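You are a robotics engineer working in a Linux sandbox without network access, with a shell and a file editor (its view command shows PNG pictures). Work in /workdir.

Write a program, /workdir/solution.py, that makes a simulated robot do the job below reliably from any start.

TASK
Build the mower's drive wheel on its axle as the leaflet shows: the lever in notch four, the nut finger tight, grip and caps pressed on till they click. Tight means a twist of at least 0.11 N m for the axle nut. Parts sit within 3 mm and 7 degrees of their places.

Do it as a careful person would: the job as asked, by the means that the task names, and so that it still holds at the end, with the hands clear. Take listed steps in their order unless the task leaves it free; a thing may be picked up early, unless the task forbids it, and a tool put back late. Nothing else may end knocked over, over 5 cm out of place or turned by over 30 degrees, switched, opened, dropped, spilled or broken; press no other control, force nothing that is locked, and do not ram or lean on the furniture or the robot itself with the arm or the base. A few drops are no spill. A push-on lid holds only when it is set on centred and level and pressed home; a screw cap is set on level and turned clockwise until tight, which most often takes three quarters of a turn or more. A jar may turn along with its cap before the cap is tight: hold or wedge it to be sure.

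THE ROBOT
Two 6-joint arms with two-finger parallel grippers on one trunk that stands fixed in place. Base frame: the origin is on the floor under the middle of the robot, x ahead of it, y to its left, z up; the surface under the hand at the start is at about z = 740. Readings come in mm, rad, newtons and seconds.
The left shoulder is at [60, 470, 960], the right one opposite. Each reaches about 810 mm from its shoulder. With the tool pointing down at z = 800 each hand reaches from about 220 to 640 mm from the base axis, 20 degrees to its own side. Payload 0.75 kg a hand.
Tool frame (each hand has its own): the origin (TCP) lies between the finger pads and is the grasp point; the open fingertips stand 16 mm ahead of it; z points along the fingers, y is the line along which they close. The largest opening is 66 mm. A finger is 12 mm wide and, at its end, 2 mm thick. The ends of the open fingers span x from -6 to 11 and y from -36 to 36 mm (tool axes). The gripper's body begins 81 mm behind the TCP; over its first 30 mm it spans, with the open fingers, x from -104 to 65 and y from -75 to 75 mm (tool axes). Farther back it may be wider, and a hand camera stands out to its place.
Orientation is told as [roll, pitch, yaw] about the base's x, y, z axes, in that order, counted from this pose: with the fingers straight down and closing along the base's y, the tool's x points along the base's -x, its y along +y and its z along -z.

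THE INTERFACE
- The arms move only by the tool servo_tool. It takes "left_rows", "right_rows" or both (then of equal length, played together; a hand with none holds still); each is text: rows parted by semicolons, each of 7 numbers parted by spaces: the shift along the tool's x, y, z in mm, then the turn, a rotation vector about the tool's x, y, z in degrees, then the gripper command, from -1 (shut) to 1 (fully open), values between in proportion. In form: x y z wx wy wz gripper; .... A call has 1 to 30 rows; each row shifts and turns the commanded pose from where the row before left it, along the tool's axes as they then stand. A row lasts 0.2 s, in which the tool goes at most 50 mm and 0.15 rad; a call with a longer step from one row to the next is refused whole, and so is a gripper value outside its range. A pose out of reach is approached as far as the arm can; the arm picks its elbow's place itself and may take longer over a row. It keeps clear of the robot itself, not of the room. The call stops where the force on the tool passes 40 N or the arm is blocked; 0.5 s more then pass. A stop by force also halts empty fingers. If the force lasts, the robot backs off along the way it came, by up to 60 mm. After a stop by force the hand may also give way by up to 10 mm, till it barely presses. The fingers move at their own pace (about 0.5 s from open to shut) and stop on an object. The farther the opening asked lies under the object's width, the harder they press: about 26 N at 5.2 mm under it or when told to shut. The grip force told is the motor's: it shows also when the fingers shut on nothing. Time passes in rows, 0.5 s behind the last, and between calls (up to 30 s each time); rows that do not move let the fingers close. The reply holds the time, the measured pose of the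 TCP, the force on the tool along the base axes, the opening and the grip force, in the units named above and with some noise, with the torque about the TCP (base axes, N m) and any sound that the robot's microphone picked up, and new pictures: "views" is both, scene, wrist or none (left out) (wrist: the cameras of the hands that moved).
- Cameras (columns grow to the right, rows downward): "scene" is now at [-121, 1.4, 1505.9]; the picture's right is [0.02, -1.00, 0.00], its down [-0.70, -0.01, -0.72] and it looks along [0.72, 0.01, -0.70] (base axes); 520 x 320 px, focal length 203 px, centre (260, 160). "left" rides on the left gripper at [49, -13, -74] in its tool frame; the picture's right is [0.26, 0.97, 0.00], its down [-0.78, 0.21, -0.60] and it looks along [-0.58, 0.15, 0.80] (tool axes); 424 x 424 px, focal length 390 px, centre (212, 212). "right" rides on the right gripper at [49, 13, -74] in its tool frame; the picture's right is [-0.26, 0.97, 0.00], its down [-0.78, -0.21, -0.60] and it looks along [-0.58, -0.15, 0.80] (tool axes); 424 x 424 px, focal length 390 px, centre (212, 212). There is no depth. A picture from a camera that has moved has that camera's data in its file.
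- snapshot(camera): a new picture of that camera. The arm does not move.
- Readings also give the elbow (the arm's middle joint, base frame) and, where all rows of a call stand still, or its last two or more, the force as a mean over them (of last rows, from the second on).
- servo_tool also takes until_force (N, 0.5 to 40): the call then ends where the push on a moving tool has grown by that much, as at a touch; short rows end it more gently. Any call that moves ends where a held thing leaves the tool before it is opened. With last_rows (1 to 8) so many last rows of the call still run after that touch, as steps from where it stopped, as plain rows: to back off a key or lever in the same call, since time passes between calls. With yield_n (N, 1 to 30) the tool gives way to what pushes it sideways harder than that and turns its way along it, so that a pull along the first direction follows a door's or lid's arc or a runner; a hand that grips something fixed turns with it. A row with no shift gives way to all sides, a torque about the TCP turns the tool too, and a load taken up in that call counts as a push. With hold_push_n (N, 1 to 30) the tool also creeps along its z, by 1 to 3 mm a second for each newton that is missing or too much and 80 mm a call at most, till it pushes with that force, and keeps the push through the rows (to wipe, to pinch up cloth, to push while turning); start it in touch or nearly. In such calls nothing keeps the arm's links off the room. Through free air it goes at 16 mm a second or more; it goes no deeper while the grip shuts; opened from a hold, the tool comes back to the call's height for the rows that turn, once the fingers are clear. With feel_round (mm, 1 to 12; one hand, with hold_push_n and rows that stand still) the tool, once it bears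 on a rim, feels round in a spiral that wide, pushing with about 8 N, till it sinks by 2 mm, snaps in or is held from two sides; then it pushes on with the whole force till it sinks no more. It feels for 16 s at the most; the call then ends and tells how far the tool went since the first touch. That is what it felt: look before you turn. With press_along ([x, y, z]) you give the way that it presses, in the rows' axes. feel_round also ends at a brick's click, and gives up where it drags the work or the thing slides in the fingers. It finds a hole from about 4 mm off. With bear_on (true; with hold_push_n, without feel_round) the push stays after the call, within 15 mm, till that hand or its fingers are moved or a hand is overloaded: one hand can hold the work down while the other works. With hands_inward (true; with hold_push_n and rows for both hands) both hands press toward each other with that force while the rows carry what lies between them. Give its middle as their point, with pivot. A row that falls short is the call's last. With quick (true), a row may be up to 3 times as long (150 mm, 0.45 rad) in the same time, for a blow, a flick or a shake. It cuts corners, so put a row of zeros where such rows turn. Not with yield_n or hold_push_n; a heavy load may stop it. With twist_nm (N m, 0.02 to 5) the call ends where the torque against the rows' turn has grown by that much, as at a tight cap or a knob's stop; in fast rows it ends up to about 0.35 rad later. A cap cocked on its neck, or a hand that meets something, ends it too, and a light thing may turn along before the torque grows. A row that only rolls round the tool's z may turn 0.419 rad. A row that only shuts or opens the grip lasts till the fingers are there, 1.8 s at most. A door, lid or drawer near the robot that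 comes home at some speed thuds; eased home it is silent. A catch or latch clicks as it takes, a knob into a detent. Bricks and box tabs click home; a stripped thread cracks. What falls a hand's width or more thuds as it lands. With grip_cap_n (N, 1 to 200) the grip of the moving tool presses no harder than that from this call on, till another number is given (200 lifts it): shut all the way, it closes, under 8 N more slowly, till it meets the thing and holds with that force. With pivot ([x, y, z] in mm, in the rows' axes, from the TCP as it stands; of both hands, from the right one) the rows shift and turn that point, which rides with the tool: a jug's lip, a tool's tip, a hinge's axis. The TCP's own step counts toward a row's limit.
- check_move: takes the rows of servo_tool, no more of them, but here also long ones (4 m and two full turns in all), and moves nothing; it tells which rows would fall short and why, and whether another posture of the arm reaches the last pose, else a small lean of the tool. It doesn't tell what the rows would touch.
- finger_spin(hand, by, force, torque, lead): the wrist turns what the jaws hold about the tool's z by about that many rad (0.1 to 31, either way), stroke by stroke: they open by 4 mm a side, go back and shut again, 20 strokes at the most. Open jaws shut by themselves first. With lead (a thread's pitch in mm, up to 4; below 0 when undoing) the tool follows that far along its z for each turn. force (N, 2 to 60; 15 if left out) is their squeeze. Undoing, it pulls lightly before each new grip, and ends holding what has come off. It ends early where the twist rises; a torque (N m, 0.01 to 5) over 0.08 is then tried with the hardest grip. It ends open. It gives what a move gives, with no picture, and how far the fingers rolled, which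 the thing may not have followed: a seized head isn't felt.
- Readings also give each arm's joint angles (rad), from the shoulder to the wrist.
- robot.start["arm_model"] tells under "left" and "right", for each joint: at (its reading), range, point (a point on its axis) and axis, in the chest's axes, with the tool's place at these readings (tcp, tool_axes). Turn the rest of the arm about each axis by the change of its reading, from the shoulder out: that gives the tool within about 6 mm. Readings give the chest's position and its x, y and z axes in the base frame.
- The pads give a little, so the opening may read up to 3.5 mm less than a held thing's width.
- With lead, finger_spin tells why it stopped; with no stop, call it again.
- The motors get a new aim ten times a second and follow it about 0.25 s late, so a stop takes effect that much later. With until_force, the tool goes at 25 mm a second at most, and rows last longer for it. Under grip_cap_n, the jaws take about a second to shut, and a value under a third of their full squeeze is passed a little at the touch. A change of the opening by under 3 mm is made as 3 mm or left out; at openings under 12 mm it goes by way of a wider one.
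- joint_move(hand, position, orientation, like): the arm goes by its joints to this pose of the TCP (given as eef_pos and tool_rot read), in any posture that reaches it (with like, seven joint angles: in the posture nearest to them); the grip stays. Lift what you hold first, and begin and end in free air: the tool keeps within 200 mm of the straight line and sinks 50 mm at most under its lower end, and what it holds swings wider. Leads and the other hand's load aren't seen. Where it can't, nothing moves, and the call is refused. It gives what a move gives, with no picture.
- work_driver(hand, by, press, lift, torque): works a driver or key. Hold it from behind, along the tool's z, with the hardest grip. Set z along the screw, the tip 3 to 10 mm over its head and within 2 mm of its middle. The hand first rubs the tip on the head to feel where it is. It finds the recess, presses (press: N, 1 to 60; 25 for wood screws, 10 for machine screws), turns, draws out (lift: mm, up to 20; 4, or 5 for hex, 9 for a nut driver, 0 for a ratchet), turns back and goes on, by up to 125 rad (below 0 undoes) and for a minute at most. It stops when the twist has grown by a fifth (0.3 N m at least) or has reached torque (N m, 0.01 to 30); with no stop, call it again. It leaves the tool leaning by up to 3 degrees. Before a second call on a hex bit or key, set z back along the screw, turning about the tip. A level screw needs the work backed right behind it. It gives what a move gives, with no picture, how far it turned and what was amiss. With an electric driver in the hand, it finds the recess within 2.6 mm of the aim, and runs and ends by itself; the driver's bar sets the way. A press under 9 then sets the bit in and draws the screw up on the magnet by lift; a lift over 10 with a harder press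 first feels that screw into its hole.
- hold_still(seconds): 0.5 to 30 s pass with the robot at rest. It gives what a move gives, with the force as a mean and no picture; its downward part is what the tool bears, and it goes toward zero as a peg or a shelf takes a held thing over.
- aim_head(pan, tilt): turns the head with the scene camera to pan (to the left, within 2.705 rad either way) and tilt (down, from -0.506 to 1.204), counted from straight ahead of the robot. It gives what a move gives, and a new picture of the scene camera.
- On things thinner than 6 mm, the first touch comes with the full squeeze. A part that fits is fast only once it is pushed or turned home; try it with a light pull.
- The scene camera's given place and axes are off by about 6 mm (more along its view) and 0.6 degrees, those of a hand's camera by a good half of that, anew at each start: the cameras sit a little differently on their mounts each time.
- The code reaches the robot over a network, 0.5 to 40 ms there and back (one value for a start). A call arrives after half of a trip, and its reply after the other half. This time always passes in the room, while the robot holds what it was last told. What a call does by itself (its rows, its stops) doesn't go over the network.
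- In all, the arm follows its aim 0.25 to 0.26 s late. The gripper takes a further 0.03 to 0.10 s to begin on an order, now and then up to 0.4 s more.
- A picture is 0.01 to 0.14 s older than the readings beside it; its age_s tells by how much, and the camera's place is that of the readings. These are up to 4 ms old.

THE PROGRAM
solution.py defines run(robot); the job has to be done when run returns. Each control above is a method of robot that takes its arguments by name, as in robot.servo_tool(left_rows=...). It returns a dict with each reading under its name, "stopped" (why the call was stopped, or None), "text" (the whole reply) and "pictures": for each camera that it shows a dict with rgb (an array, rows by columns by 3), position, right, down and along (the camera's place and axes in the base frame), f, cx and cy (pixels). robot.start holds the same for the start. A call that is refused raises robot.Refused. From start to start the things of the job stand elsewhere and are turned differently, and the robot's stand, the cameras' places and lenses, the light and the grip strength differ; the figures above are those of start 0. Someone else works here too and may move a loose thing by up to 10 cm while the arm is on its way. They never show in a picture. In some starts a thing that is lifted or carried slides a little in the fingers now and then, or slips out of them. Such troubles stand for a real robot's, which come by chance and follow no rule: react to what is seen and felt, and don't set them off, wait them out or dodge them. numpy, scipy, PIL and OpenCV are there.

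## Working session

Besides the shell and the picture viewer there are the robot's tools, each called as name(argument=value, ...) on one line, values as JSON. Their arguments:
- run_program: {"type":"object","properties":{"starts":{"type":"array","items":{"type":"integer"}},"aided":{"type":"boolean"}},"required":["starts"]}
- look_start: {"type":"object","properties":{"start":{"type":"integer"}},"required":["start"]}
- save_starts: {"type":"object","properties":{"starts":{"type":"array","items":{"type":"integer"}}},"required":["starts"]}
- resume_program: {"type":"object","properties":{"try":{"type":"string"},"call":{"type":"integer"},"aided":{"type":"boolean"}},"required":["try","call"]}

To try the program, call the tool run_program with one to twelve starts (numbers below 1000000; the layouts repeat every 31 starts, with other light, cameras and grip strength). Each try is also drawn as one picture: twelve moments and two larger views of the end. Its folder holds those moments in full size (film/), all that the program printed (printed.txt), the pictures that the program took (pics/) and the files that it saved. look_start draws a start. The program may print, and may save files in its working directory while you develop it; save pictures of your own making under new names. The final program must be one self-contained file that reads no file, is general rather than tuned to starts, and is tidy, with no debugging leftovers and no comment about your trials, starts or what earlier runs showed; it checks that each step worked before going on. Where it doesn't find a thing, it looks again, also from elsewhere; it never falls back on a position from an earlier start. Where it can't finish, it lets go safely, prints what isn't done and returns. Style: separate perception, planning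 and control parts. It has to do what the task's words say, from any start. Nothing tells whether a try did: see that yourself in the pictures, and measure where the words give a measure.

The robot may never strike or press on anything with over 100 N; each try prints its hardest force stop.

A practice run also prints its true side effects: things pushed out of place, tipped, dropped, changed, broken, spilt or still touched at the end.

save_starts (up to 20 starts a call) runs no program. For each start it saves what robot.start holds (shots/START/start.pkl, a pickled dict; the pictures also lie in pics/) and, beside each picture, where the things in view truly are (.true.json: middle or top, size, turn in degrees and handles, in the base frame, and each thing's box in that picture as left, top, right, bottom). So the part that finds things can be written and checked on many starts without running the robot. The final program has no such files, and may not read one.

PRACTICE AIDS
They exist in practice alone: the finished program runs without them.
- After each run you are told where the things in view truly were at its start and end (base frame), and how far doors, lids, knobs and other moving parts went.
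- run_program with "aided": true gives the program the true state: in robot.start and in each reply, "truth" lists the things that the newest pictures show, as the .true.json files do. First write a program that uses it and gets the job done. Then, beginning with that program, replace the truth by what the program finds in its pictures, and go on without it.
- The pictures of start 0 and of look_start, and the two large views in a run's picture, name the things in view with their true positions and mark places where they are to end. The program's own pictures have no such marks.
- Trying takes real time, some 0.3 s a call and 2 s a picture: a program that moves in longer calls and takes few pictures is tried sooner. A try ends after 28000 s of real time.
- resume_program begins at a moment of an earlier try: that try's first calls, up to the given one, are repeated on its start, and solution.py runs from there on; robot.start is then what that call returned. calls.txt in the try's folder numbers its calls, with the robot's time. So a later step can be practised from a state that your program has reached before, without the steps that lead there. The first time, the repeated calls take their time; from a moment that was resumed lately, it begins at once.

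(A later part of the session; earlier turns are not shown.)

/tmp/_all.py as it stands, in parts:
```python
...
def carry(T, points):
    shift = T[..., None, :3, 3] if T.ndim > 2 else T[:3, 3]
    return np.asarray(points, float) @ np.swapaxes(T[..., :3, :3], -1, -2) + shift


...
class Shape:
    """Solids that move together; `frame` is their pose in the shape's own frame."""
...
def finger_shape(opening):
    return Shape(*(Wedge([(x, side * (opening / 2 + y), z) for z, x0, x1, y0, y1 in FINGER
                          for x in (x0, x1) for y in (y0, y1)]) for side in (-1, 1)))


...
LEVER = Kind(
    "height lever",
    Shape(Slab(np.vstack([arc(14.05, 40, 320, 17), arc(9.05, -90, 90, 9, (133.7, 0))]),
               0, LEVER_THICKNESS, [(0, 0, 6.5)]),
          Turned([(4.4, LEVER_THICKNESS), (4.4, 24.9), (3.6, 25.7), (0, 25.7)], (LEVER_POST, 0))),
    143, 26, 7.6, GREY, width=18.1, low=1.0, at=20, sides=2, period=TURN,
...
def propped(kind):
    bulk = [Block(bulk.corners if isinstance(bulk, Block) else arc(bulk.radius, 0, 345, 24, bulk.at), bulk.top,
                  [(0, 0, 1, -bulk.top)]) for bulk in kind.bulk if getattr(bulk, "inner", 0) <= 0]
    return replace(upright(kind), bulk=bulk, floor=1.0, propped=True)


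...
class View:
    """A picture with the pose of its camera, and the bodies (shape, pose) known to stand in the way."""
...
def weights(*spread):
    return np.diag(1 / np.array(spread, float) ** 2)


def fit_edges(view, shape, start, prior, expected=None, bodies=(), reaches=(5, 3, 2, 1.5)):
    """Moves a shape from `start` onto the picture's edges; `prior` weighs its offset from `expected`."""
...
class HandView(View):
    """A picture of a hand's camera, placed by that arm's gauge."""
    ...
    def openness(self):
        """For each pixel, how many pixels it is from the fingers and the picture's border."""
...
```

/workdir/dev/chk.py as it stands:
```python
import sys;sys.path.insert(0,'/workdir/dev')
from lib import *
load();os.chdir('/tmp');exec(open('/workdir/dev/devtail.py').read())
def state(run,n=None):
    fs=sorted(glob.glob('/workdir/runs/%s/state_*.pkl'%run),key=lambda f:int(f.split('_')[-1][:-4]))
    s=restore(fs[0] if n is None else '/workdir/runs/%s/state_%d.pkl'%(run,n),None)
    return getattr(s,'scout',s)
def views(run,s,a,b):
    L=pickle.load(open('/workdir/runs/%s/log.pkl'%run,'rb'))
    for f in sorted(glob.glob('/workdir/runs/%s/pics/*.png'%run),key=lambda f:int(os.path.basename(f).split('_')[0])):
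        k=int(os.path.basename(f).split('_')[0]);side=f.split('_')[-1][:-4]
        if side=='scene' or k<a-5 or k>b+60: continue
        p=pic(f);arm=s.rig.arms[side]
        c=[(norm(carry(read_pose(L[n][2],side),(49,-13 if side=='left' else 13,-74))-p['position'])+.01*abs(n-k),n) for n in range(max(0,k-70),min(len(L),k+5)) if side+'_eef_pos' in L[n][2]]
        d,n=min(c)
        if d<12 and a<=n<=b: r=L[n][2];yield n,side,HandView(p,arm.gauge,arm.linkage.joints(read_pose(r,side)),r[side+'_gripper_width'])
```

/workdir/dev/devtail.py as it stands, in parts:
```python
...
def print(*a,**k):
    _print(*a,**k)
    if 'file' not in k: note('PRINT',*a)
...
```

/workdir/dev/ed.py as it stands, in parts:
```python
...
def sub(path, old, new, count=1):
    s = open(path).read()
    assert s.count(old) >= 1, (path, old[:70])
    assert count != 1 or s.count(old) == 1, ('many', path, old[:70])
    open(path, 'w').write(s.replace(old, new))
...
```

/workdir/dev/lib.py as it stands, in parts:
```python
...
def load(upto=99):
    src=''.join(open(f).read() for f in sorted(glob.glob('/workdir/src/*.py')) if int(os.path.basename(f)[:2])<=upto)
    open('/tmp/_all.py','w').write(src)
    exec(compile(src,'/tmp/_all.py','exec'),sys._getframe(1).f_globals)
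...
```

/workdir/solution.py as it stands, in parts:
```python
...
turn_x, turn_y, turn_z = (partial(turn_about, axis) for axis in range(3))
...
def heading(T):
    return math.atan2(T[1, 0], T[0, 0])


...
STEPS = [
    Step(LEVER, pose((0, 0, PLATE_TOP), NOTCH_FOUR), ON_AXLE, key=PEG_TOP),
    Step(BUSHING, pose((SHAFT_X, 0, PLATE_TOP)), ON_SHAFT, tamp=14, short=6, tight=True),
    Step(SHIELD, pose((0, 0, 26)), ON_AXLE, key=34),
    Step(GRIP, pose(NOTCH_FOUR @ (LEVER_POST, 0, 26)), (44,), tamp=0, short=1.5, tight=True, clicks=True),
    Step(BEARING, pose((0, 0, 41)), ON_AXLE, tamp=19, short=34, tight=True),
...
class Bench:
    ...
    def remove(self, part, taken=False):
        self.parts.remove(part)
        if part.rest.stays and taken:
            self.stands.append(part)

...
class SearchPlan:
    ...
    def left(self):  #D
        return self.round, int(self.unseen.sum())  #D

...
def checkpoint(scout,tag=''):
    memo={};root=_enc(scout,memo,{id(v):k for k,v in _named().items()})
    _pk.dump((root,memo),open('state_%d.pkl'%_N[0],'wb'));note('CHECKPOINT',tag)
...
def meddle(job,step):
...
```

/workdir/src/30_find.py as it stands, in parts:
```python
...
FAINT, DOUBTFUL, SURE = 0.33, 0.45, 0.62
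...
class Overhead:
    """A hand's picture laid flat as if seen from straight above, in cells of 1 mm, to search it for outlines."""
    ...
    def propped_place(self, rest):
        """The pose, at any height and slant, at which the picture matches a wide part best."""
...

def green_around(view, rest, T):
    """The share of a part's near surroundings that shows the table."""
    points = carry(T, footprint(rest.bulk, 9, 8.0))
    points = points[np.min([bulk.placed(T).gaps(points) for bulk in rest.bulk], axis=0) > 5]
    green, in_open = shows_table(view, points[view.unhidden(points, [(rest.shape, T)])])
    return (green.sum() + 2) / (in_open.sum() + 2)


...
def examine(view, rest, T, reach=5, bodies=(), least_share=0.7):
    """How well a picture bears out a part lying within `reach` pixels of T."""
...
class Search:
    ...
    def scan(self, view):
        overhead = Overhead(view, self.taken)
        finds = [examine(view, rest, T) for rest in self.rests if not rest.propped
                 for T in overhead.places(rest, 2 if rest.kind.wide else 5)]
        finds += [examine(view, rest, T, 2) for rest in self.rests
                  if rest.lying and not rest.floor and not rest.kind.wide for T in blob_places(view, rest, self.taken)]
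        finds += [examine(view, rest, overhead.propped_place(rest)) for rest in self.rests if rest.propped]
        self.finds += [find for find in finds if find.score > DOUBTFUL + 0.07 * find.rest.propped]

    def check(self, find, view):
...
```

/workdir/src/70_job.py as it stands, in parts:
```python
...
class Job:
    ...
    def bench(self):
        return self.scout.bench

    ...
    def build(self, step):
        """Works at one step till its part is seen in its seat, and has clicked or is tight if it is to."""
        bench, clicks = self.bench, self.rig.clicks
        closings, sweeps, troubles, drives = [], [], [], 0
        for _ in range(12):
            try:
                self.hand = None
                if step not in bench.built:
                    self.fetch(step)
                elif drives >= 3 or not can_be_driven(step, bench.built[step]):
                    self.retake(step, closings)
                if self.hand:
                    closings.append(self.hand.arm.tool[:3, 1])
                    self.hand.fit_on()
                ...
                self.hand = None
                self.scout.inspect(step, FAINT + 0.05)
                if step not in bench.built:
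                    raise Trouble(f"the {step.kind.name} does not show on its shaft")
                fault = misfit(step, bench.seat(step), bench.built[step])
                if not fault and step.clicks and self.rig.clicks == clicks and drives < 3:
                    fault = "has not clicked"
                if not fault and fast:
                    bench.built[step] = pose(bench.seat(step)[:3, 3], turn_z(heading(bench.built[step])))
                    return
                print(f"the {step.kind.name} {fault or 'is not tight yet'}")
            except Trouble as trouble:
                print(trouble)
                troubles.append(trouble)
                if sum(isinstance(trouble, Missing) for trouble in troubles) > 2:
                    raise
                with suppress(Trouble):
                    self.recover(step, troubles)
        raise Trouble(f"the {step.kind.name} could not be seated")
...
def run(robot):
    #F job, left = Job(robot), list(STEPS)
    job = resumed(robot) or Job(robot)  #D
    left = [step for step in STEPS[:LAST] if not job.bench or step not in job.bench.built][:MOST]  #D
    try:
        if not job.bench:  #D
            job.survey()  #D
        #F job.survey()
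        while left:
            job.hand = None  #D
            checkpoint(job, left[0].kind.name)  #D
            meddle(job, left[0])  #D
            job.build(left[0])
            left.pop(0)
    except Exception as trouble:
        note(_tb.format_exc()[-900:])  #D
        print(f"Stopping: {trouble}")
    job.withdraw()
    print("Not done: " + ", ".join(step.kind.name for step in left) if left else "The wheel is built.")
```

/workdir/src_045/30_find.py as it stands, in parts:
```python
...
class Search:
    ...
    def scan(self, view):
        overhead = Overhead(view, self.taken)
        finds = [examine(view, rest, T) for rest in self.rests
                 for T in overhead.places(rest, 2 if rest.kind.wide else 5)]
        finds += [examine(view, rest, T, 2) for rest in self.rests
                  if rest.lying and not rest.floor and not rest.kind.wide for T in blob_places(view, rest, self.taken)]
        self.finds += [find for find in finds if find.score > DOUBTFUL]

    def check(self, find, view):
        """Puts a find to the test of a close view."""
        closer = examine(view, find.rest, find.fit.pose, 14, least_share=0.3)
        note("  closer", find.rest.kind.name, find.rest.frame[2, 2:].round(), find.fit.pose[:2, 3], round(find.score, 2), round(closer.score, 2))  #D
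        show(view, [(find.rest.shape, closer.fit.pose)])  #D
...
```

```bash
cd /workdir && for s in 261 267; do echo == $s; sed -n '/DROP height lever/,/CHECKPOINT bronze/p' runs/054_start$s/notes.txt | grep -v "aim \|line up\|hunt .* of" | cut -c1-210 | head -48; done
```

```text
== 261
  78 DROP height lever 38 -132 [ 376.3 -142.   855.1]
  80 PRINT dropped height lever
  85   fixture 0.72 828 [ 0.1  0.3 -0.1 -0.1  0.2 -0.1]
  85   built height lever 0.16 0.16 367 [ 0.   0.1 19.5  0.9  0.   0.5]
  85    TRUTH [365.0, -229.0, 753.0] yaw -112.0 tilt 180 z 0.0
  87   fixture 0.67 312 [ 0.2  0.6  0.3 -0.1  0.1  0.1]
  87   built height lever 0.4 0.4 233 [ 0.2 -0.2 -9.8 -2.9  3.5 -2. ]
  87    TRUTH [365.0, -229.0, 753.0] yaw -112.0 tilt 180 z 0.0
  89   fixture 0.7 505 [ 0.3 -0.1 -0.1 -0.   0.1  0.1]
  89   built height lever 0.34 0.34 188 [ 0.  -0.1 -2.7  1.1  0.9 -4.3]
  89    TRUTH [365.0, -229.0, 753.0] yaw -112.0 tilt 180 z 0.0
  89    TRUTH [365.0, -229.0, 753.0] yaw -112.0 tilt 180 z 0.0
  95   closer height lever [1. 0.] [ 336.5 -287.2] 0.5 0.0
 147   closer height lever [1. 0.] [ 348.1 -303.5] 0.47 0.0
 189   rivals [(np.float64(0.25), np.float64(0.5), 1, 0.0, 336.0, -287.0), (np.float64(0.23), np.float64(0.47), 1, 0.0, 348.0, -304.0)]
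 189 PRINT the height lever is not found
 191   fixture 0.68 722 [ 0.3  0.1 -0.1 -0.1  0.2 -0.1]
 191   built height lever 0.17 0.17 375 [ 0.1 -2.6 31.4 -7.6  4.6 -0.3]
 191    TRUTH [365.0, -229.0, 753.0] yaw -112.0 tilt 180 z 0.0
 193   fixture 0.66 323 [ 0.2  0.4  0.2 -0.   0.   0.1]
 193   built height lever 0.39 0.39 271 [  0.2  -0.3 -10.1  -3.9   3.   -1.4]
 193    TRUTH [365.0, -229.0, 753.0] yaw -112.0 tilt 180 z 0.0
 195   fixture 0.7 541 [ 0.  -0.3 -0.2 -0.   0.1  0.1]
 195   built height lever 0.32 0.32 190 [ 0.1  0.  -3.9  0.   0.9 -3. ]
 195    TRUTH [365.0, -229.0, 753.0] yaw -112.0 tilt 180 z 0.0
 197   closer height lever [1. 0.] [ 390.5 -168.2] 0.81 0.44
 199   closer height lever [1. 0.] [ 390.5 -168.2] 0.81 0.66
 199   rivals [(np.float64(0.64), 0.81, 1, 1.0, 390.0, -168.0), (np.float64(0.61), 0.74, 1, 1.0, 390.0, -168.0), (np.float64(0.59), 0.66, 1, 1.0, 389.0, -170.0), (np.float64(0.51), 0.44, 1, 1.0, 390.0, -168.0)]
 199   found height lever 0.81 [1. 0.] [ 364.3 -234.7  766.5] -112
 199 height lever right cost 0.2 lean -0.0 via None
 201   confirm 0.9 0.85 [ 0.2 -0.4  1.2]
 206     lower [2.  1.9 1.6] 0.5
 207     lower [ 1.5  0.6 -0.5] 1.1
 208   shut height lever 17.1 off [ 1.2  0.2 -0.5  0.1  0.  -0.7]
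 210   held 0.82 226 17.1 [ 0.2 -0.6 -0.6  0.8 -1.4  0.7]
 212   held 0.79 227 17.1 [ 0.1  0.  -0.2  0.3 -0.1 -0.1]
 212   fixture 0.9 141 [ 0.1  0.2 -0.1 -0.  -0.  -0. ]
 217   dipped 95 89.9 [-0.3 -0.8 72.1 -0.1  0.4 -0.1] [-0.5 -0.2 -0.2] 17.1 581.1
 221   dipped 80 79.2 [-0.6 -0.7 61.3 -0.4  0.4 -0.1] [0.9 0.2 5.2] 17.1 586.5
 222   slid 72.8 [ 0.1 -0.7 54.9 -0.4  0.3  0.3] [0.5 1.1 0.9] 17.1 588.1
 224   wiggled 23.1 [ 0.4 -0.2  5.2 -0.1 -0.1  0.4] [1.8 2.1 1.5] 17.1 597.2
 225   down 18.3 [ 0.5  0.2  0.4  0.  -0.3  0.1] [1.1 0.9 9.3] 17.1 598.9
 230   fixture 0.72 815 [-0.1 -0.1 -0.2 -0.1  0.2 -0.1]
 230   built height lever 0.69 0.69 345 [ 0.4  0.2  0.4 -0.5 -2.5  0.1]
 230    TRUTH [383.0, -177.0, 753.0] yaw -106.0 tilt 180 z 0.0
 230 CHECKPOINT bronze bushing
== 267
  99 DROP height lever 17 -104 [500.9 -33.6 852.3]
 100 SOUND heard: thud
 101 PRINT dropped height lever
 106   fixture 0.64 493 [-0.1  0.4 -0.1 -0.   0.  -0. ]
 106   built height lever 0.09 0.09 379 [ 0.  -0.   0.9 -0.1 -0.  -0.2]
 106    TRUTH [488.0, -110.0, 759.0] yaw -135.0 tilt 148 z -1.0
 108   fixture 0.63 569 [ 0.3  0.2  0.2 -0.  -0.2 -0.1]
 108   built height lever 0.18 0.18 361 [-0.1 -1.1 82.5 -7.4  1.8  0.8]
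 108    TRUTH [488.0, -110.0, 759.0] yaw -135.0 tilt 148 z -1.0
 110   fixture 0.64 841 [ 0.1  0.1 -0.1  0.  -0.  -0.1]
 110   built height lever 0.22 0.22 279 [-0.3 -0.7 68.5 -5.8  4.4  0. ]
 110    TRUTH [488.0, -110.0, 759.0] yaw -135.0 tilt 148 z -1.0
 110    TRUTH [488.0, -110.0, 759.0] yaw -135.0 tilt 148 z -1.0
 196   closer height lever [ 0. 14.] [496.  492.3] 0.54 0.0
 202   closer height lever [ 0. 14.] [ 280.1 -246.9] 0.56 0.0
 224   rivals [(np.float64(0.45), np.float64(0.45), 0, 0.0, 716.0, 80.0), (np.float64(0.28), np.float64(0.56), 0, 0.0, 280.0, -247.0), (np.float64(0.27), np.float64(0.54), 0, 0.0, 496.0, 492.0)]
 224 PRINT the height lever is not found
 228   fixture 0.64 765 [ 0.1  0.2 -0.2  0.  -0.   0. ]
 228   built height lever 0.33 0.33 369 [-1.5 -0.1 70.2 -2.9 14.1 -1.5]
 228    TRUTH [488.0, -110.0, 759.0] yaw -135.0 tilt 148 z -1.0
 230   fixture 0.64 494 [-0.1  0.3  0.2 -0.1 -0.  -0.1]
 230   built height lever 0.09 0.09 383 [ 0.   0.  20.5 -0.1  0.8 -0.2]
 230    TRUTH [488.0, -110.0, 759.0] yaw -135.0 tilt 148 z -1.0
 232   fixture 0.58 407 [-0.2  0.3  0.1 -0.   0.  -0. ]
 232   built height lever 0.1 0.1 359 [ 0.1 -0.  -0.5 -1.3 -1.8 -0.2]
 232    TRUTH [488.0, -110.0, 759.0] yaw -135.0 tilt 148 z -1.0
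 324   closer height lever [1. 0.] [537.7 -63.7] 0.54 0.48
 326   closer height lever [1. 0.] [537.7 -63.7] 0.54 0.43
 326   rivals [(np.float64(0.49), 0.54, 1, 1.0, 538.0, -64.0), (np.float64(0.47), 0.48, 1, 1.0, 537.0, -63.0), (np.float64(0.45), 0.43, 1, 1.0, 535.0, -63.0)]
 326   found height lever 0.54 [1. 0.] [ 484.9 -112.5  762.6] -134
 326 height lever right cost 5.3 lean 15.0 via [400.6   6.6 740. ]
 328   confirm 0.47 0.28 [-3.8 -0.8  6.5]
 328 PRINT the height lever is not where it was
 377   closer height lever [ 0. 14.] [863.8 246.2] 0.48 0.0
 381   closer height lever [ 0. 14.] [478.8 492.4] 0.51 0.0
 383   closer height lever [ 0. 14.] [772.8 491.2] 0.48 0.26
 417   closer height lever [ 0. 14.] [281.4 345.7] 0.55 0.0
 435   closer height lever [ 0. 14.] [537.1 492.1] 0.52 0.0
 437   closer height lever [ 0. 14.] [813.5 490.9] 0.48 0.25
 447   rivals [(np.float64(0.37), np.float64(0.48), 0, 0.0, 773.0, 491.0), (np.float64(0.36), np.float64(0.48), 0, 0.0, 813.0, 491.0), (np.float64(0.27), np.float64(0.55), 0, 0.0, 281.0, 346.0), (np.float64(0.2
 447 PRINT the height lever is not found
 451   fixture 0.64 768 [ 0.2  0.2 -0.  -0.  -0.1 -0. ]
 451   built height lever 0.33 0.33 371 [-0.7 -0.9 69.7 -2.9 13.8 -1.4]
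 451    TRUTH [488.0, -110.0, 759.0] yaw -135.0 tilt 148 z -1.0
 453   fixture 0.64 499 [-0.1  0.1  0.  -0.   0.  -0.1]
 453   built height lever 0.09 0.09 387 [ 0.  -0.   5.6  0.5  2.9 -0.4]
 453    TRUTH [488.0, -110.0, 759.0] yaw -135.0 tilt 148 z -1.0
 455   fixture 0.59 404 [ 0.   0.2  0.1 -0.  -0.   0. ]
```

```bash
cd /workdir && cat > dev/post.py <<'E'
import sys;sys.path.insert(0,'/workdir/dev')
from lib import *
load(35)
def note(*a): pass
def view_of(k):
    v=View(k['pic'],k['camera'],[(finger_shape(k['opening']),k['tool'])]);v.tool=k['tool'];v.openness=HandView.openness.func(v);return v
post=Shape(LEVER.shape.solids[1]);rest=propped(LEVER);ims=[]
files=sorted(glob.glob('/workdir/runs/054_*/keep/*_hunt.pkl'))+sorted(glob.glob('/workdir/runs/054_*/keep/0[012]*_built.pkl'))
for f in files:
    k=pickle.load(open(f,'rb'))
    if k['kind']!='height lever': continue
    v=view_of(k);fd=examine(v,rest,Overhead(v,[]).propped_place(rest));T=fd.fit.pose;tr=k['truth']
    if fd.score<0.42: continue
    p=fit_edges(v,post,T,weights(.5,.5,.5,.003,.003,.003),reaches=(3,1.5))
    print(f.split('runs/')[-1],'score %.2f post %.2f/%.2f n %d'%(fd.score,p.support,p.weakest,p.count),carry(T,(64,0,13)).round(),tr and (tr['centre'],tr['tilt']))
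E
OMP_NUM_THREADS=1 python3 dev/post.py 2>&1 | head -c 5000
```

```text
054_start261/keep/0089_hunt.pkl score 0.53 post 0.00/0.00 n 0 [421.  23. 793.] ([365.0, -229.0, 753.0], 180)
054_start261/keep/0091_hunt.pkl score 0.66 post 0.01/0.01 n 39 [ 366. -229.  776.] ([365.0, -229.0, 753.0], 180)
054_start261/keep/0093_hunt.pkl score 0.72 post 0.00/0.00 n 0 [ 368. -229.  776.] ([365.0, -229.0, 753.0], 180)
054_start261/keep/0095_hunt.pkl score 0.83 post 0.00/0.00 n 0 [ 366. -229.  772.] ([365.0, -229.0, 753.0], 180)
054_start262/keep/0088_hunt.pkl score 0.56 post 0.30/0.21 n 35 [ 634. -514.  752.] ([638.0, -507.0, 753.0], 0)
054_start262/keep/0090_hunt.pkl score 0.43 post 0.13/0.09 n 68 [ 635. -512.  752.] ([638.0, -507.0, 753.0], 0)
054_start262/keep/0092_hunt.pkl score 0.46 post 0.18/0.11 n 52 [ 634. -514.  751.] ([638.0, -507.0, 753.0], 0)
054_start266/keep/0076_hunt.pkl score 0.79 post 0.71/0.63 n 36 [ 567. -296.  755.] ([570.0, -299.0, 753.0], 0)
054_start266/keep/0078_hunt.pkl score 0.86 post 0.00/0.00 n 0 [ 566. -297.  754.] ([570.0, -299.0, 753.0], 0)
054_start266/keep/0080_hunt.pkl score 0.62 post 0.31/0.14 n 47 [ 561. -296.  757.] ([570.0, -299.0, 753.0], 0)
054_start266/keep/0102_hunt.pkl score 0.62 post 0.52/0.38 n 39 [ 434. -242.  758.] ([437.0, -251.0, 770.0], 30)
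054_start266/keep/0106_hunt.pkl score 0.47 post 0.23/0.10 n 18 [ 434. -246.  767.] ([437.0, -251.0, 770.0], 30)
054_start266/keep/0108_hunt.pkl score 0.86 post 0.00/0.00 n 0 [ 434. -250.  771.] ([437.0, -251.0, 770.0], 30)
054_start266/keep/0110_hunt.pkl score 0.80 post 0.67/0.58 n 51 [ 435. -248.  770.] ([437.0, -251.0, 770.0], 30)
054_start267/keep/0120_hunt.pkl score 0.43 post 0.58/0.33 n 30 [717.  96. 773.] ([488.0, -110.0, 759.0], 148)
054_start261/keep/0085_built.pkl score 0.53 post 0.00/0.00 n 0 [421.  23. 793.] ([365.0, -229.0, 753.0], 180)
054_start261/keep/0087_built.pkl score 0.71 post 0.00/0.00 n 0 [ 367. -228.  772.] ([365.0, -229.0, 753.0], 180)
054_start261/keep/0193_built.pkl score 0.81 post 0.00/0.00 n 0 [ 367. -228.  772.] ([365.0, -229.0, 753.0], 180)
054_start261/keep/0195_built.pkl score 0.74 post 0.00/0.00 n 0 [ 367. -228.  771.] ([365.0, -229.0, 753.0], 180)
054_start261/keep/0230_built.pkl score 0.45 post 0.40/0.25 n 32 [415. -24. 781.] ([383.0, -177.0, 753.0], 180)
054_start262/keep/0120_built.pkl score 0.48 post 0.31/0.26 n 57 [ 432. -132.  775.] ([432.0, -127.0, 771.0], 0)
054_start263/keep/0116_built.pkl score 0.43 post 0.30/0.25 n 94 [ 433. -130.  767.] ([433.0, -127.0, 771.0], 0)
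054_start266/keep/0165_built.pkl score 0.52 post 0.39/0.35 n 57 [ 429. -175.  772.] ([433.0, -177.0, 771.0], 0)
```

```bash
cd /workdir && for s in 260 261 262 263 264 265 266; do echo == $s; sed -n '/DROP dust/,$p' runs/054_start$s/notes.txt | grep "DROP\|PRINT\|found\|confirm\|STOP\|TRUTH\|closer" | awk '/TRUTH/{if(!t++)print;next}/DROP/{t=0}{print}' | cut -c1-120 | grep -v "lever grip" | head -24; done | head -c 9000
```

```text
== 260
 170 DROP dust shield 119 -44 [485.6 -96.  852.2]
 172 PRINT dropped dust shield
 177    TRUTH [502.0, -107.0, 765.0] yaw -91.0 tilt 18 z -4.0
 275 PRINT the dust shield is not found
 291   closer dust shield [1. 0.] [ 501.3 -104.3] 0.59 0.53
 293   closer dust shield [1. 0.] [ 501.3 -104.3] 0.59 0.56
 293   found dust shield 0.59 [1. 0.] [ 501.9 -104.5  758.5] -92
 295   confirm 0.63 0.58 [-0.   0.1  0.6]
 331   confirm 0.71 0.71 [-0.6  0.1 -0.1]
 390   confirm 0.58 0.58 [0.1 0.4 0.9]
 405   confirm 0.62 0.62 [-0.   0.1  2. ]
 409   confirm 0.71 0.71 [0.2 0.5 0.2]
 422 DROP drive wheel 124 132 [317.2  83.9 850.5]
 424 PRINT dropped drive wheel
 429    TRUTH [283.0, 109.0, 768.0] yaw 62.0 tilt 4 z -1.0
 431   closer drive wheel [1. 0.] [284.8 113. ] 0.48 0.43
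 433   closer drive wheel [1. 0.] [284.8 113. ] 0.48 0.45
 433   found drive wheel 0.48 [1. 0.] [284.8 113.  781. ] 0
 435   confirm 0.41 0.41 [-3.6 -1.5  1.2]
 435 PRINT the drive wheel is not where it was
 442   closer drive wheel [1. 0.] [281.1 111. ] 0.7 0.69
 446   closer drive wheel [1. 0.] [281.1 111. ] 0.7 0.63
 446   found drive wheel 0.7 [1. 0.] [280.2 111.9 789.9] 2
 450   confirm 0.76 0.71 [0.2 0.2 1.1]
== 261
 301 DROP dust shield 115 -38 [ 490.7 -184.9  854.5]
 303 PRINT dropped dust shield
 309    TRUTH [508.0, -184.0, 764.0] yaw -89.0 tilt 17 z -4.0
 393 PRINT the dust shield is not found
 459   closer dust shield [1. 0.] [ 507.2 -183.7] 0.64 0.6
 461   closer dust shield [1. 0.] [ 507.2 -183.7] 0.64 0.67
 461   found dust shield 0.67 [1. 0.] [ 506.6 -183.2  757.4] -89
 463   confirm 0.57 0.52 [ 0.2 -0.  -0.6]
 494   confirm 0.69 0.7 [ 0.4 -0.  -0.5]
 512   confirm 0.72 0.72 [-1.8 -1.1 -0.8]
 515   confirm 0.78 0.78 [ 0.2 -0.  -1.1]
 549 STOP  the force on the tool passed its limit at 42 N (the readings are from after the stop)
 573 STOP  the force on the tool passed its limit at 42 N (the readings are from after the stop)
 670   confirm 0.77 0.72 [ 0.   0.1 -1. ]
 751   confirm 0.83 0.83 [-1.7 -1.3  1.4]
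 773   confirm 0.83 0.83 [ 0.4 -0.4  1.3]
 775   confirm 0.78 0.78 [ 0.6 -0.1  2.1]
 790 DROP drive wheel 82 105 [378.2 -34.3 847.1]
 792 PRINT dropped drive wheel
 798    TRUTH [369.0, -9.0, 794.0] yaw 157.0 tilt 23 z -18.0
 882 PRINT the drive wheel is not found
 894   closer drive wheel [1. 0.] [373.8 -16.2] 0.74 0.67
 898   closer drive wheel [1. 0.] [373.8 -16.2] 0.74 0.72
 898   found drive wheel 0.74 [1. 0.] [366.7  -2.3 813.2] 5
== 262
 194 DROP dust shield 63 -114 [ 425.8 -124.2  856.2]
 196 PRINT dropped dust shield
 202    TRUTH [415.0, -130.0, 774.0] yaw -86.0 tilt 1 z 26.0
 300 PRINT the dust shield is not found
 314   closer dust shield [1. 0.] [ 415.1 -134.3] 0.75 0.55
 316   closer dust shield [1. 0.] [ 415.1 -134.3] 0.75 0.58
 316   found dust shield 0.75 [1. 0.] [ 415.2 -134.3  768.9] -87
 318   confirm 0.64 0.59 [-0.  -0.4 -0.3]
 349   confirm 0.69 0.69 [-1.5  1.1 -1. ]
 390   confirm 0.75 0.75 [-0.2  0.6 -0.4]
 405 DROP drive wheel 66 77 [467.1  -0.6 843.4]
 407 PRINT dropped drive wheel
 412    TRUTH [457.0, -20.0, 803.0] yaw -30.0 tilt 30 z -22.0
 512 PRINT the drive wheel is not found
 525   closer drive wheel [1. 0.] [456.5 -33.2] 0.56 0.0
 627 PRINT the drive wheel is not found
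 639   closer drive wheel [1. 0.] [456.  -33.7] 0.57 0.0
 643   closer drive wheel [1. 0.] [437.7 -34.4] 0.59 0.54
 645   closer drive wheel [1. 0.] [437.7 -34.4] 0.59 0.57
 645   found drive wheel 0.59 [1. 0.] [421.1 -23.9 823. ] 4
 647   confirm 0.59 0.54 [-0.1  0.2  0.2]
== 263
 192 DROP dust shield 103 -68 [ 488.3 -157.   852. ]
 194 PRINT dropped dust shield
 199    TRUTH [482.0, -147.0, 774.0] yaw -83.0 tilt 1 z 26.0
 305 PRINT the dust shield is not found
 319   closer dust shield [1. 0.] [ 483.6 -148.1] 0.66 0.69
 321   closer dust shield [1. 0.] [ 483.5 -147.6] 0.69 0.68
 321   found dust shield 0.69 [1. 0.] [ 483.5 -147.5  768.9] -84
 324   confirm 0.73 0.68 [-0.1  0.2  0.2]
 357   confirm 0.82 0.82 [-0.3 -0.3 -0.2]
 374   confirm 0.91 0.91 [ 0.4  0.  -0.2]
 376   confirm 0.82 0.82 [-0.5  0.5 -0.5]
 420   confirm 0.77 0.77 [ 0.  -0.6  0.3]
 437   confirm 0.75 0.75 [0.  0.4 0.5]
 441   confirm 0.65 0.65 [ 0.6 -0.1  0.7]
 454 DROP drive wheel 83 35 [518.9 -15.9 848.6]
 456 PRINT dropped drive wheel
 462    TRUTH [551.0, 3.0, 778.0] yaw 88.0 tilt 10 z -7.0
 568 PRINT the drive wheel is not found
 587   closer drive wheel [1. 0.] [548.1  -0.7] 0.76 0.68
 592   closer drive wheel [1. 0.] [548.1  -0.7] 0.76 0.71
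 592   found drive wheel 0.76 [1. 0.] [554.6   2.5 797.9] 0
 596   confirm 0.69 0.64 [-0.4  0.1  0. ]
== 264
 152 DROP dust shield 72 -72 [ 475.6 -131.5  856.4]
 154 PRINT dropped dust shield
 159    TRUTH [473.0, -131.0, 774.0] yaw -90.0 tilt 1 z 26.0
 265 PRINT the dust shield is not found
 279   closer dust shield [1. 0.] [ 475.7 -132.3] 0.74 0.73
 281   closer dust shield [1. 0.] [ 475.7 -132.3] 0.74 0.75
 281   found dust shield 0.75 [1. 0.] [ 475.1 -130.3  769.3] -90
 284   confirm 0.76 0.51 [ 0.1 -0.3 -0.3]
 318   confirm 0.84 0.84 [ 0.4 -0.7  0.1]
 367   confirm 0.55 0.55 [-0.3 -0.3  1. ]
 385   confirm 0.49 0.49 [-0.4  0.8  0.6]
 389   confirm 0.81 0.81 [-0.4  0.5  1.8]
 403 DROP drive wheel 101 56 [507.4  20.4 846.4]
 405 PRINT dropped drive wheel
 410    TRUTH [507.0, 23.0, 794.0] yaw 45.0 tilt 22 z -8.0
 508 PRINT the drive wheel is not found
 520   closer drive wheel [1. 0.] [501.8  16. ] 0.7 0.74
 522   closer drive wheel [1. 0.] [502.2  17.2] 0.74 0.81
 522   found drive wheel 0.81 [1. 0.] [514.8  27.1 812.4] -2
 524   confirm 0.78 0.73 [0.4 0.8 0.4]
== 265
 212 DROP dust shield 101 -49 [615.7 -43.2 851.2]
 214 PRINT dropped dust shield
 219    TRUTH [617.0, -36.0, 778.0] yaw -88.0 tilt 13 z 14.0
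 317 PRINT the dust shield is not found
 327   closer dust shield [1. 0.] [618.8 -38.2] 0.63 0.7
 329   closer dust shield [1. 0.] [619.4 -37.4] 0.7 0.51
 329   found dust shield 0.7 [1. 0.] [618.9 -37.2 772.1] -88
 332   confirm 0.72 0.67 [ 0.3 -0.6 -0.2]
 370   confirm 0.8 0.8 [0.2 0.2 0.5]
 408   confirm 0.76 0.76 [ 0.5  0.2 -0.2]
 417 PRINT the hub cap is not in the fingers, which stand at 0 mm
 424   closer hub cap [1. 0.] [668.  -46.7] 0.73 0.76
 426   closer hub cap [1. 0.] [667.9 -46.3] 0.76 0.82
 426   found hub cap 0.82 [1. 0.] [667.2 -46.4 775. ] -1
 428   confirm 0.78 0.78 [-0.7 -0.1  0. ]
 447   confirm 0.81 0.81 [3.  1.3 0.9]
 451   confirm 0.67 0.67 [-0.6  0.   1.8]
 469 DROP drive wheel 98 119 [500.9 119.8 850.3]
 471 PRINT dropped drive wheel
 476    TRUTH [498.0, 124.0, 794.0] yaw -103.0 tilt 23 z -16.0
 478   closer drive wheel [1. 0.] [505.8 117.6] 0.7 0.63
 480   closer drive wheel [1. 0.] [505.8 117.6] 0.7 0.66
 480   found drive wheel 0.7 [1. 0.] [494.4 127.8 813.7] -1
 482   confirm 0.65 0.6 [ 0.2 -0.4  0.4]
== 266
 232 DROP dust shield 58 -91 [ 443.9 -172.   855.2]
 234 PRINT dropped dust shield
 239    TRUTH [463.0, -171.0, 795.0] yaw -98.0 tilt 33 z 10.0
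 337 PRINT the dust shield is not found
 351   closer dust shield [1. 0.] [ 459.6 -165. ] 0.73 0.65
 353   closer dust shield [1. 0.] [ 459.6 -165. ] 0.73 0.71
 353   found dust shield 0.73 [1. 0.] [ 459.8 -166.1  789.6] -98
 355   confirm 0.7 0.65 [0.1 0.2 0.1]
 392   confirm 0.91 0.91 [0.2 0.1 0.1]
 439   confirm 0.74 0.74 [-0.1  0.   1.2]
 459   confirm 0.76 0.76 [-0.1 -0.4  1.2]
 464   confirm 0.72 0.72 [-0.9 -1.2 -0.3]
 480 DROP drive wheel 102 119 [396.5 -27.6 845.6]
 482 PRINT dropped drive wheel
 487    TRUTH [397.0, -27.0, 794.0] yaw -157.0 tilt 23 z -17.0
 571 PRINT the drive wheel is not found
 583   closer drive wheel [1. 0.] [398. -32.] 0.74 0.68
 585   closer drive wheel [1. 0.] [398. -32.] 0.74 0.75
 585   found drive wheel 0.76 [1. 0.] [386.1 -21.  811.6] 5
 587   confirm 0.7 0.65 [ 0.6 -0.4  0.1]
```

```bash
cd /workdir && grep -c "has not clicked" runs/0[2-5]*/printed.txt | grep -v ":0"; python3 - <<'E'
exec(open('/workdir/dev/ed.py').read())
sub('src/30_find.py','''def green_around(view, rest, T):''','''def shows_post(view, T):
    """Whether the lever at T shows its post; its bar looks the same from both faces."""
    post = Shape(LEVER.shape.solids[1])
    return fit_edges(view, post, T, weights(0.5, 0.5, 0.5, 0.003, 0.003, 0.003), reaches=(3, 1.5)).support > DOUBTFUL


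def green_around(view, rest, T):''')
sub('src/30_find.py','''        finds += [examine(view, rest, overhead.propped_place(rest)) for rest in self.rests if rest.propped]
        self.finds += [find for find in finds if find.score > DOUBTFUL + 0.07 * find.rest.propped]
''','''        self.finds += [find for find in finds if find.score > DOUBTFUL]
        for rest in [rest for rest in self.rests if rest.propped]:
            find = examine(view, rest, overhead.propped_place(rest))
            if find.score > DOUBTFUL + 0.07 and (rest.kind is not LEVER or shows_post(view, find.fit.pose)):
                self.finds.append(find)
''')
E
sed -n '/^class Search/,/def check/p' src/30_find.py; sed -n '/DROP height lever/,/CHECKPOINT bronze/p' runs/054_start266/notes.txt | grep -v "aim \|line up\|hunt .* of" | cut -c1-150 | head -24
```

```text
runs/054_start261/printed.txt:4
class Search:
    """What the pictures show of some wanted kinds of part, outside the room already taken."""

    def __init__(self, wanted, rests, taken):
        self.wanted, self.rests, self.taken = wanted, rests, taken
        self.finds, self.checks = [], []

    def scan(self, view):
        overhead = Overhead(view, self.taken)
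        finds = [examine(view, rest, T) for rest in self.rests if not rest.propped
                 for T in overhead.places(rest, 2 if rest.kind.wide else 5)]
        finds += [examine(view, rest, T, 2) for rest in self.rests
                  if rest.lying and not rest.floor and not rest.kind.wide for T in blob_places(view, rest, self.taken)]
        self.finds += [find for find in finds if find.score > DOUBTFUL]
        for rest in [rest for rest in self.rests if rest.propped]:
            find = examine(view, rest, overhead.propped_place(rest))
            if find.score > DOUBTFUL + 0.07 and (rest.kind is not LEVER or shows_post(view, find.fit.pose)):
                self.finds.append(find)

    def check(self, find, view):
  95 DROP height lever 86 -90 [ 442.9 -197.4  853.8]
  97 PRINT dropped height lever
 104   closer height lever [1. 0.] [ 466.3 -186. ] 0.62 0.3
 106   closer height lever [1. 0.] [ 400.1 -299.9] 0.51 0.0
 108   closer height lever [1. 0.] [ 466.3 -186. ] 0.62 0.36
 110   closer height lever [1. 0.] [ 461.6 -190.9] 0.86 0.8
 112   closer height lever [1. 0.] [ 461.6 -190.9] 0.86 0.66
 112   rivals [(np.float64(0.78), 0.86, 1, 1.0, 462.0, -191.0), (np.float64(0.71), 0.66, 1, 1.0, 461.0, -188.0), (np.float64(0.59), 0.8, 1, 1.0, 463.0
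 112   found height lever 0.86 [1. 0.] [ 428.4 -254.2  764.4] -121
 112 height lever right cost 4.7 lean 22.0 via [ 449.5 -272.   740. ]
 114   confirm 0.76 0.67 [-1.4  0.1 -4.4]
 120     lower [0.2 0.8 1.4] 2.0
 121     lower [-0.8  0.5 -1. ] 0.9
 122   shut height lever 8.9 off [-0.6  0.9 -3.9  1.3 -0.1 -0.5]
 124   held 0.67 98 8.9 [ 3.3 -2.  -8.9  2.2 -6.5  1. ]
 126   held 0.63 85 8.9 [-0.   0.1 -0.2  0.2  0.4  0. ]
 132   confirm 0.81 0.63 [-2.2 -0.8  0.1]
 132 height lever right cost 0.2 lean 7.0 via None
 134   confirm 0.9 0.9 [-0.3 -0.   0.2]
 139     lower [ 0.7  1.  -0.9] 1.7
 140   shut height lever 17.0 off [ 0.7 -0.1 -0.8 -0.1  0.4  0.3]
 142   held 0.85 226 17.0 [-0.2 -0.1  0.1  0.5 -1.6 -0.5]
 144   held 0.85 226 17.0 [ 0.3 -0.  -0.1  0.1  0.3  0. ]
 144   fixture 0.88 205 [ 0.4 -0.  -0.2 -0.1 -0.   0. ]
```

```bash
cd /workdir && python3 - <<'E'
exec(open('/workdir/dev/ed.py').read())
sub('src/70_job.py','''        """Works at one step till its part is seen in its seat, and has clicked or is tight if it is to."""
''','''        """Works at one step till its part is seen in its seat, and has clicked or is tight if it is to.

        Returns False where the part sits right, but has not clicked though it was pressed again and again.
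        """
''')
sub('src/70_job.py','''turn_z(heading(bench.built[step])))
                    return
''','''turn_z(heading(bench.built[step])))
                    return not step.clicks or self.rig.clicks > clicks
''')
sub('src/70_job.py','''        while left:
            job.hand = None  #D
            checkpoint(job, left[0].kind.name)  #D
            meddle(job, left[0])  #D
            job.build(left[0])
            left.pop(0)
''','''        #F for step in STEPS:
        for step in list(left):  #D
            job.hand = None  #D
            checkpoint(job, step.kind.name)  #D
            meddle(job, step)  #D
            if job.build(step):
                left.remove(step)
''')
E
./final.sh && python3 dev/names.py solution.py; awk 'length>120' solution.py | head; diff dev/final_045.py solution.py | head -c 9000; grep -n "@dataclass" -A1 solution.py | grep -B1 "class Step"
```

```text
3144 solution.py
unused globals ['run']
unused methods []
472a473
>     propped: bool = False     # it lies on other things at any height and slant, so its place is a pose in the air
600c601,608
< def ways_to_lie(kinds):
---
> @cache
> def propped(kind):
>     bulk = [Block(bulk.corners if isinstance(bulk, Block) else arc(bulk.radius, 0, 345, 24, bulk.at), bulk.top,
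>                   [(0, 0, 1, -bulk.top)]) for bulk in kind.bulk if getattr(bulk, "inner", 0) <= 0]
>     return replace(upright(kind), bulk=bulk, floor=1.0, propped=True)
> 
> 
> def ways_to_lie(kinds, unlikely):
607a616
>     rests += [propped(kind) for kind in kinds if kind.wide and unlikely]
848c857
< ON_TABLE = weights(30, 30, 0.25, 0.002, 0.002, 0.4)
---
> ON_TABLE, ANYHOW = weights(30, 30, 0.25, 0.002, 0.002, 0.4), weights(8, 8, 8, 0.15, 0.15, 0.15)
1055c1064
<     def places(self, rest, count, least=0.22):
---
>     def places(self, rest, count, least=0.22, anywhere=False):
1057,1058c1066,1067
<         room, found = self.room(rest.floor), []
<         if not room.any():
---
>         room, found = anywhere or self.room(rest.floor), []
>         if not np.any(room):
1068a1078,1090
>     def propped_place(self, rest):
>         """The pose, at any height and slant, at which the picture matches a wide part best."""
>         middle, best = pose(rest.middle), Fit(pose(self.cells[0, 0]))
>         tilts = [middle @ pose(R=rotation((*axis, 0))) @ inverse(middle) for axis in [(0, 0), *arc(0.3, 0, 300, 6)]]
>         for floor in (12, 28, 44):
>             for T in self.places(raised(upright(rest.kind), floor), 1, 0.12, anywhere=True):
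>                 for tilt in tilts:
>                     start = seek(self.view, rest.shape, shifted(T, floor * UP) @ tilt, 24)
>                     fit = fit_edges(self.view, rest.shape, start, ANYHOW, reaches=(14, 9, 5, 3, 1.5))
>                     if fit.count > 100 and fit.support > best.support:
>                         best = fit
>         return best.pose
> 
1197a1220,1225
> def shows_post(view, T):
>     """Whether the lever at T shows its post; its bar looks the same from both faces."""
>     post = Shape(LEVER.shape.solids[1])
>     return fit_edges(view, post, T, weights(0.5, 0.5, 0.5, 0.003, 0.003, 0.003), reaches=(3, 1.5)).support > DOUBTFUL
> 
> 
1226c1254,1255
<     refine = partial(fit_edges, view, rest.shape, prior=weights(3, 3, 1, 0.01, 0.01, 0.15), bodies=bodies,
---
>     prior = ANYHOW if rest.propped else weights(3, 3, 1, 0.01, 0.01, 0.15)
>     refine = partial(fit_edges, view, rest.shape, prior=prior, bodies=bodies,
1264c1293
<         finds = [examine(view, rest, T) for rest in self.rests
---
>         finds = [examine(view, rest, T) for rest in self.rests if not rest.propped
1268a1298,1301
>         for rest in [rest for rest in self.rests if rest.propped]:
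>             find = examine(view, rest, overhead.propped_place(rest))
>             if find.score > DOUBTFUL + 0.07 and (rest.kind is not LEVER or shows_post(view, find.fit.pose)):
>                 self.finds.append(find)
1288c1321
<                     and has_room(find.fit.pose[:3, 3], find.rest.floor, taken)):
---
>                     and (find.rest.propped or has_room(find.fit.pose[:3, 3], find.rest.floor, taken))):
1302c1335
<         self.mark = Mark(pose((*T[:2, 3], TABLE), turn_z(heading(T))))
---
>         self.mark = Mark(T, ANYHOW) if rest.propped else Mark(pose((*T[:2, 3], TABLE), turn_z(heading(T))))
2357c2390
<     def hunt(self, views=(), near=None):
---
>     def hunt(self, views=(), near=None, again=False):
2360a2394
>         The unlikely ways count only when a part is searched for `again`.
2363c2397
<         rests = ways_to_lie(wanted) if lost else [rest for rest in LAID_OUT if rest.kind in wanted]
---
>         rests = ways_to_lie(wanted, again) if lost else [rest for rest in LAID_OUT if rest.kind in wanted]
2677a2712,2718
>     def dip_under(self, ledge):
>         """Dips the part to just under a ledge; where only friction has stopped the arm short, it aims lower."""
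>         arm, point, goal = self.arm, self.held[:3, 3], ledge - 4
>         self.must(arm.dip(point, TABLE + goal, free=False))
>         if ledge - 1.8 < self.height < ledge + 1 and arm.load < 5:
>             self.must(arm.dip(point, TABLE + 2 * goal - self.height, free=False))
> 
2679c2720
<         """Lowers the part past a ledge: by sight first, then by feel."""
---
>         """Lowers the part past a ledge: by sight first, then by feel, which a flat part bears less well."""
2691c2732
<             self.must(arm.dip(self.held[:3, 3], TABLE + ledge - 4, free=False))
---
>             self.dip_under(ledge)
2696c2737
<             if self.height > ledge - 1.8 and attempt:
---
>             if self.height > ledge - 1.8 and attempt > 2 * self.kind.flat:
3040c3081
<             self.scout.hunt(views, seat if near is None else near)
---
>             self.scout.hunt(views, seat if near is None else near, again=len(troubles) > 1)
3043c3084,3087
<         """Works at one step till its part is seen in its seat, and has clicked or is tight if it is to."""
---
>         """Works at one step till its part is seen in its seat, and has clicked or is tight if it is to.
> 
>         Returns False where the part sits right, but has not clicked though it was pressed again and again.
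>         """
3071c3115
<                     return
---
>                     return not step.clicks or self.rig.clicks > clicks
3094,3096c3138,3140
<         while left:
<             job.build(left[0])
<             left.pop(0)
---
>         for step in STEPS:
>             if job.build(step):
>                 left.remove(step)
620:@dataclass(eq=False)
621-class Step:
```

```bash
cd /workdir && (OMP_NUM_THREADS=1 GAP=7 timeout 400 python3 dev/fuzz.py 901 902 2>&1 | tail -6 | cut -c1-200)
```

```text
901 ok [457. -60.]  0:r7>cap r0 1:~r15 2:r7 3:r52 4:r22 5:r15 6:l29 7:r15 8:r15 9:r32>bearing l37 10:r7 11:l22 12:l22 13:r7 26s
902 ok [ 456. -164.]  0:r7 1:~r7 2:r7 3:~r59 4:~r45 5:r7 6:r7 7:~r7 8:r7 9:r7>nut l7>wheel r0 10:l7>bearing r7 11:r47 12:r7 13:r7 51s
```

```bash
cd /workdir && python3 - <<'E'
exec(open('/workdir/dev/ed.py').read())
sub('src/14_things.py','''def propped(kind):
''','''def propped(kind):
    """A wide part that has fallen onto other things; the tops of its bulks slant with it."""
''')
E
./final.sh && awk 'length>120' solution.py | wc -l && cp solution.py dev/final_055.py
```

```text
3145 solution.py
0
```

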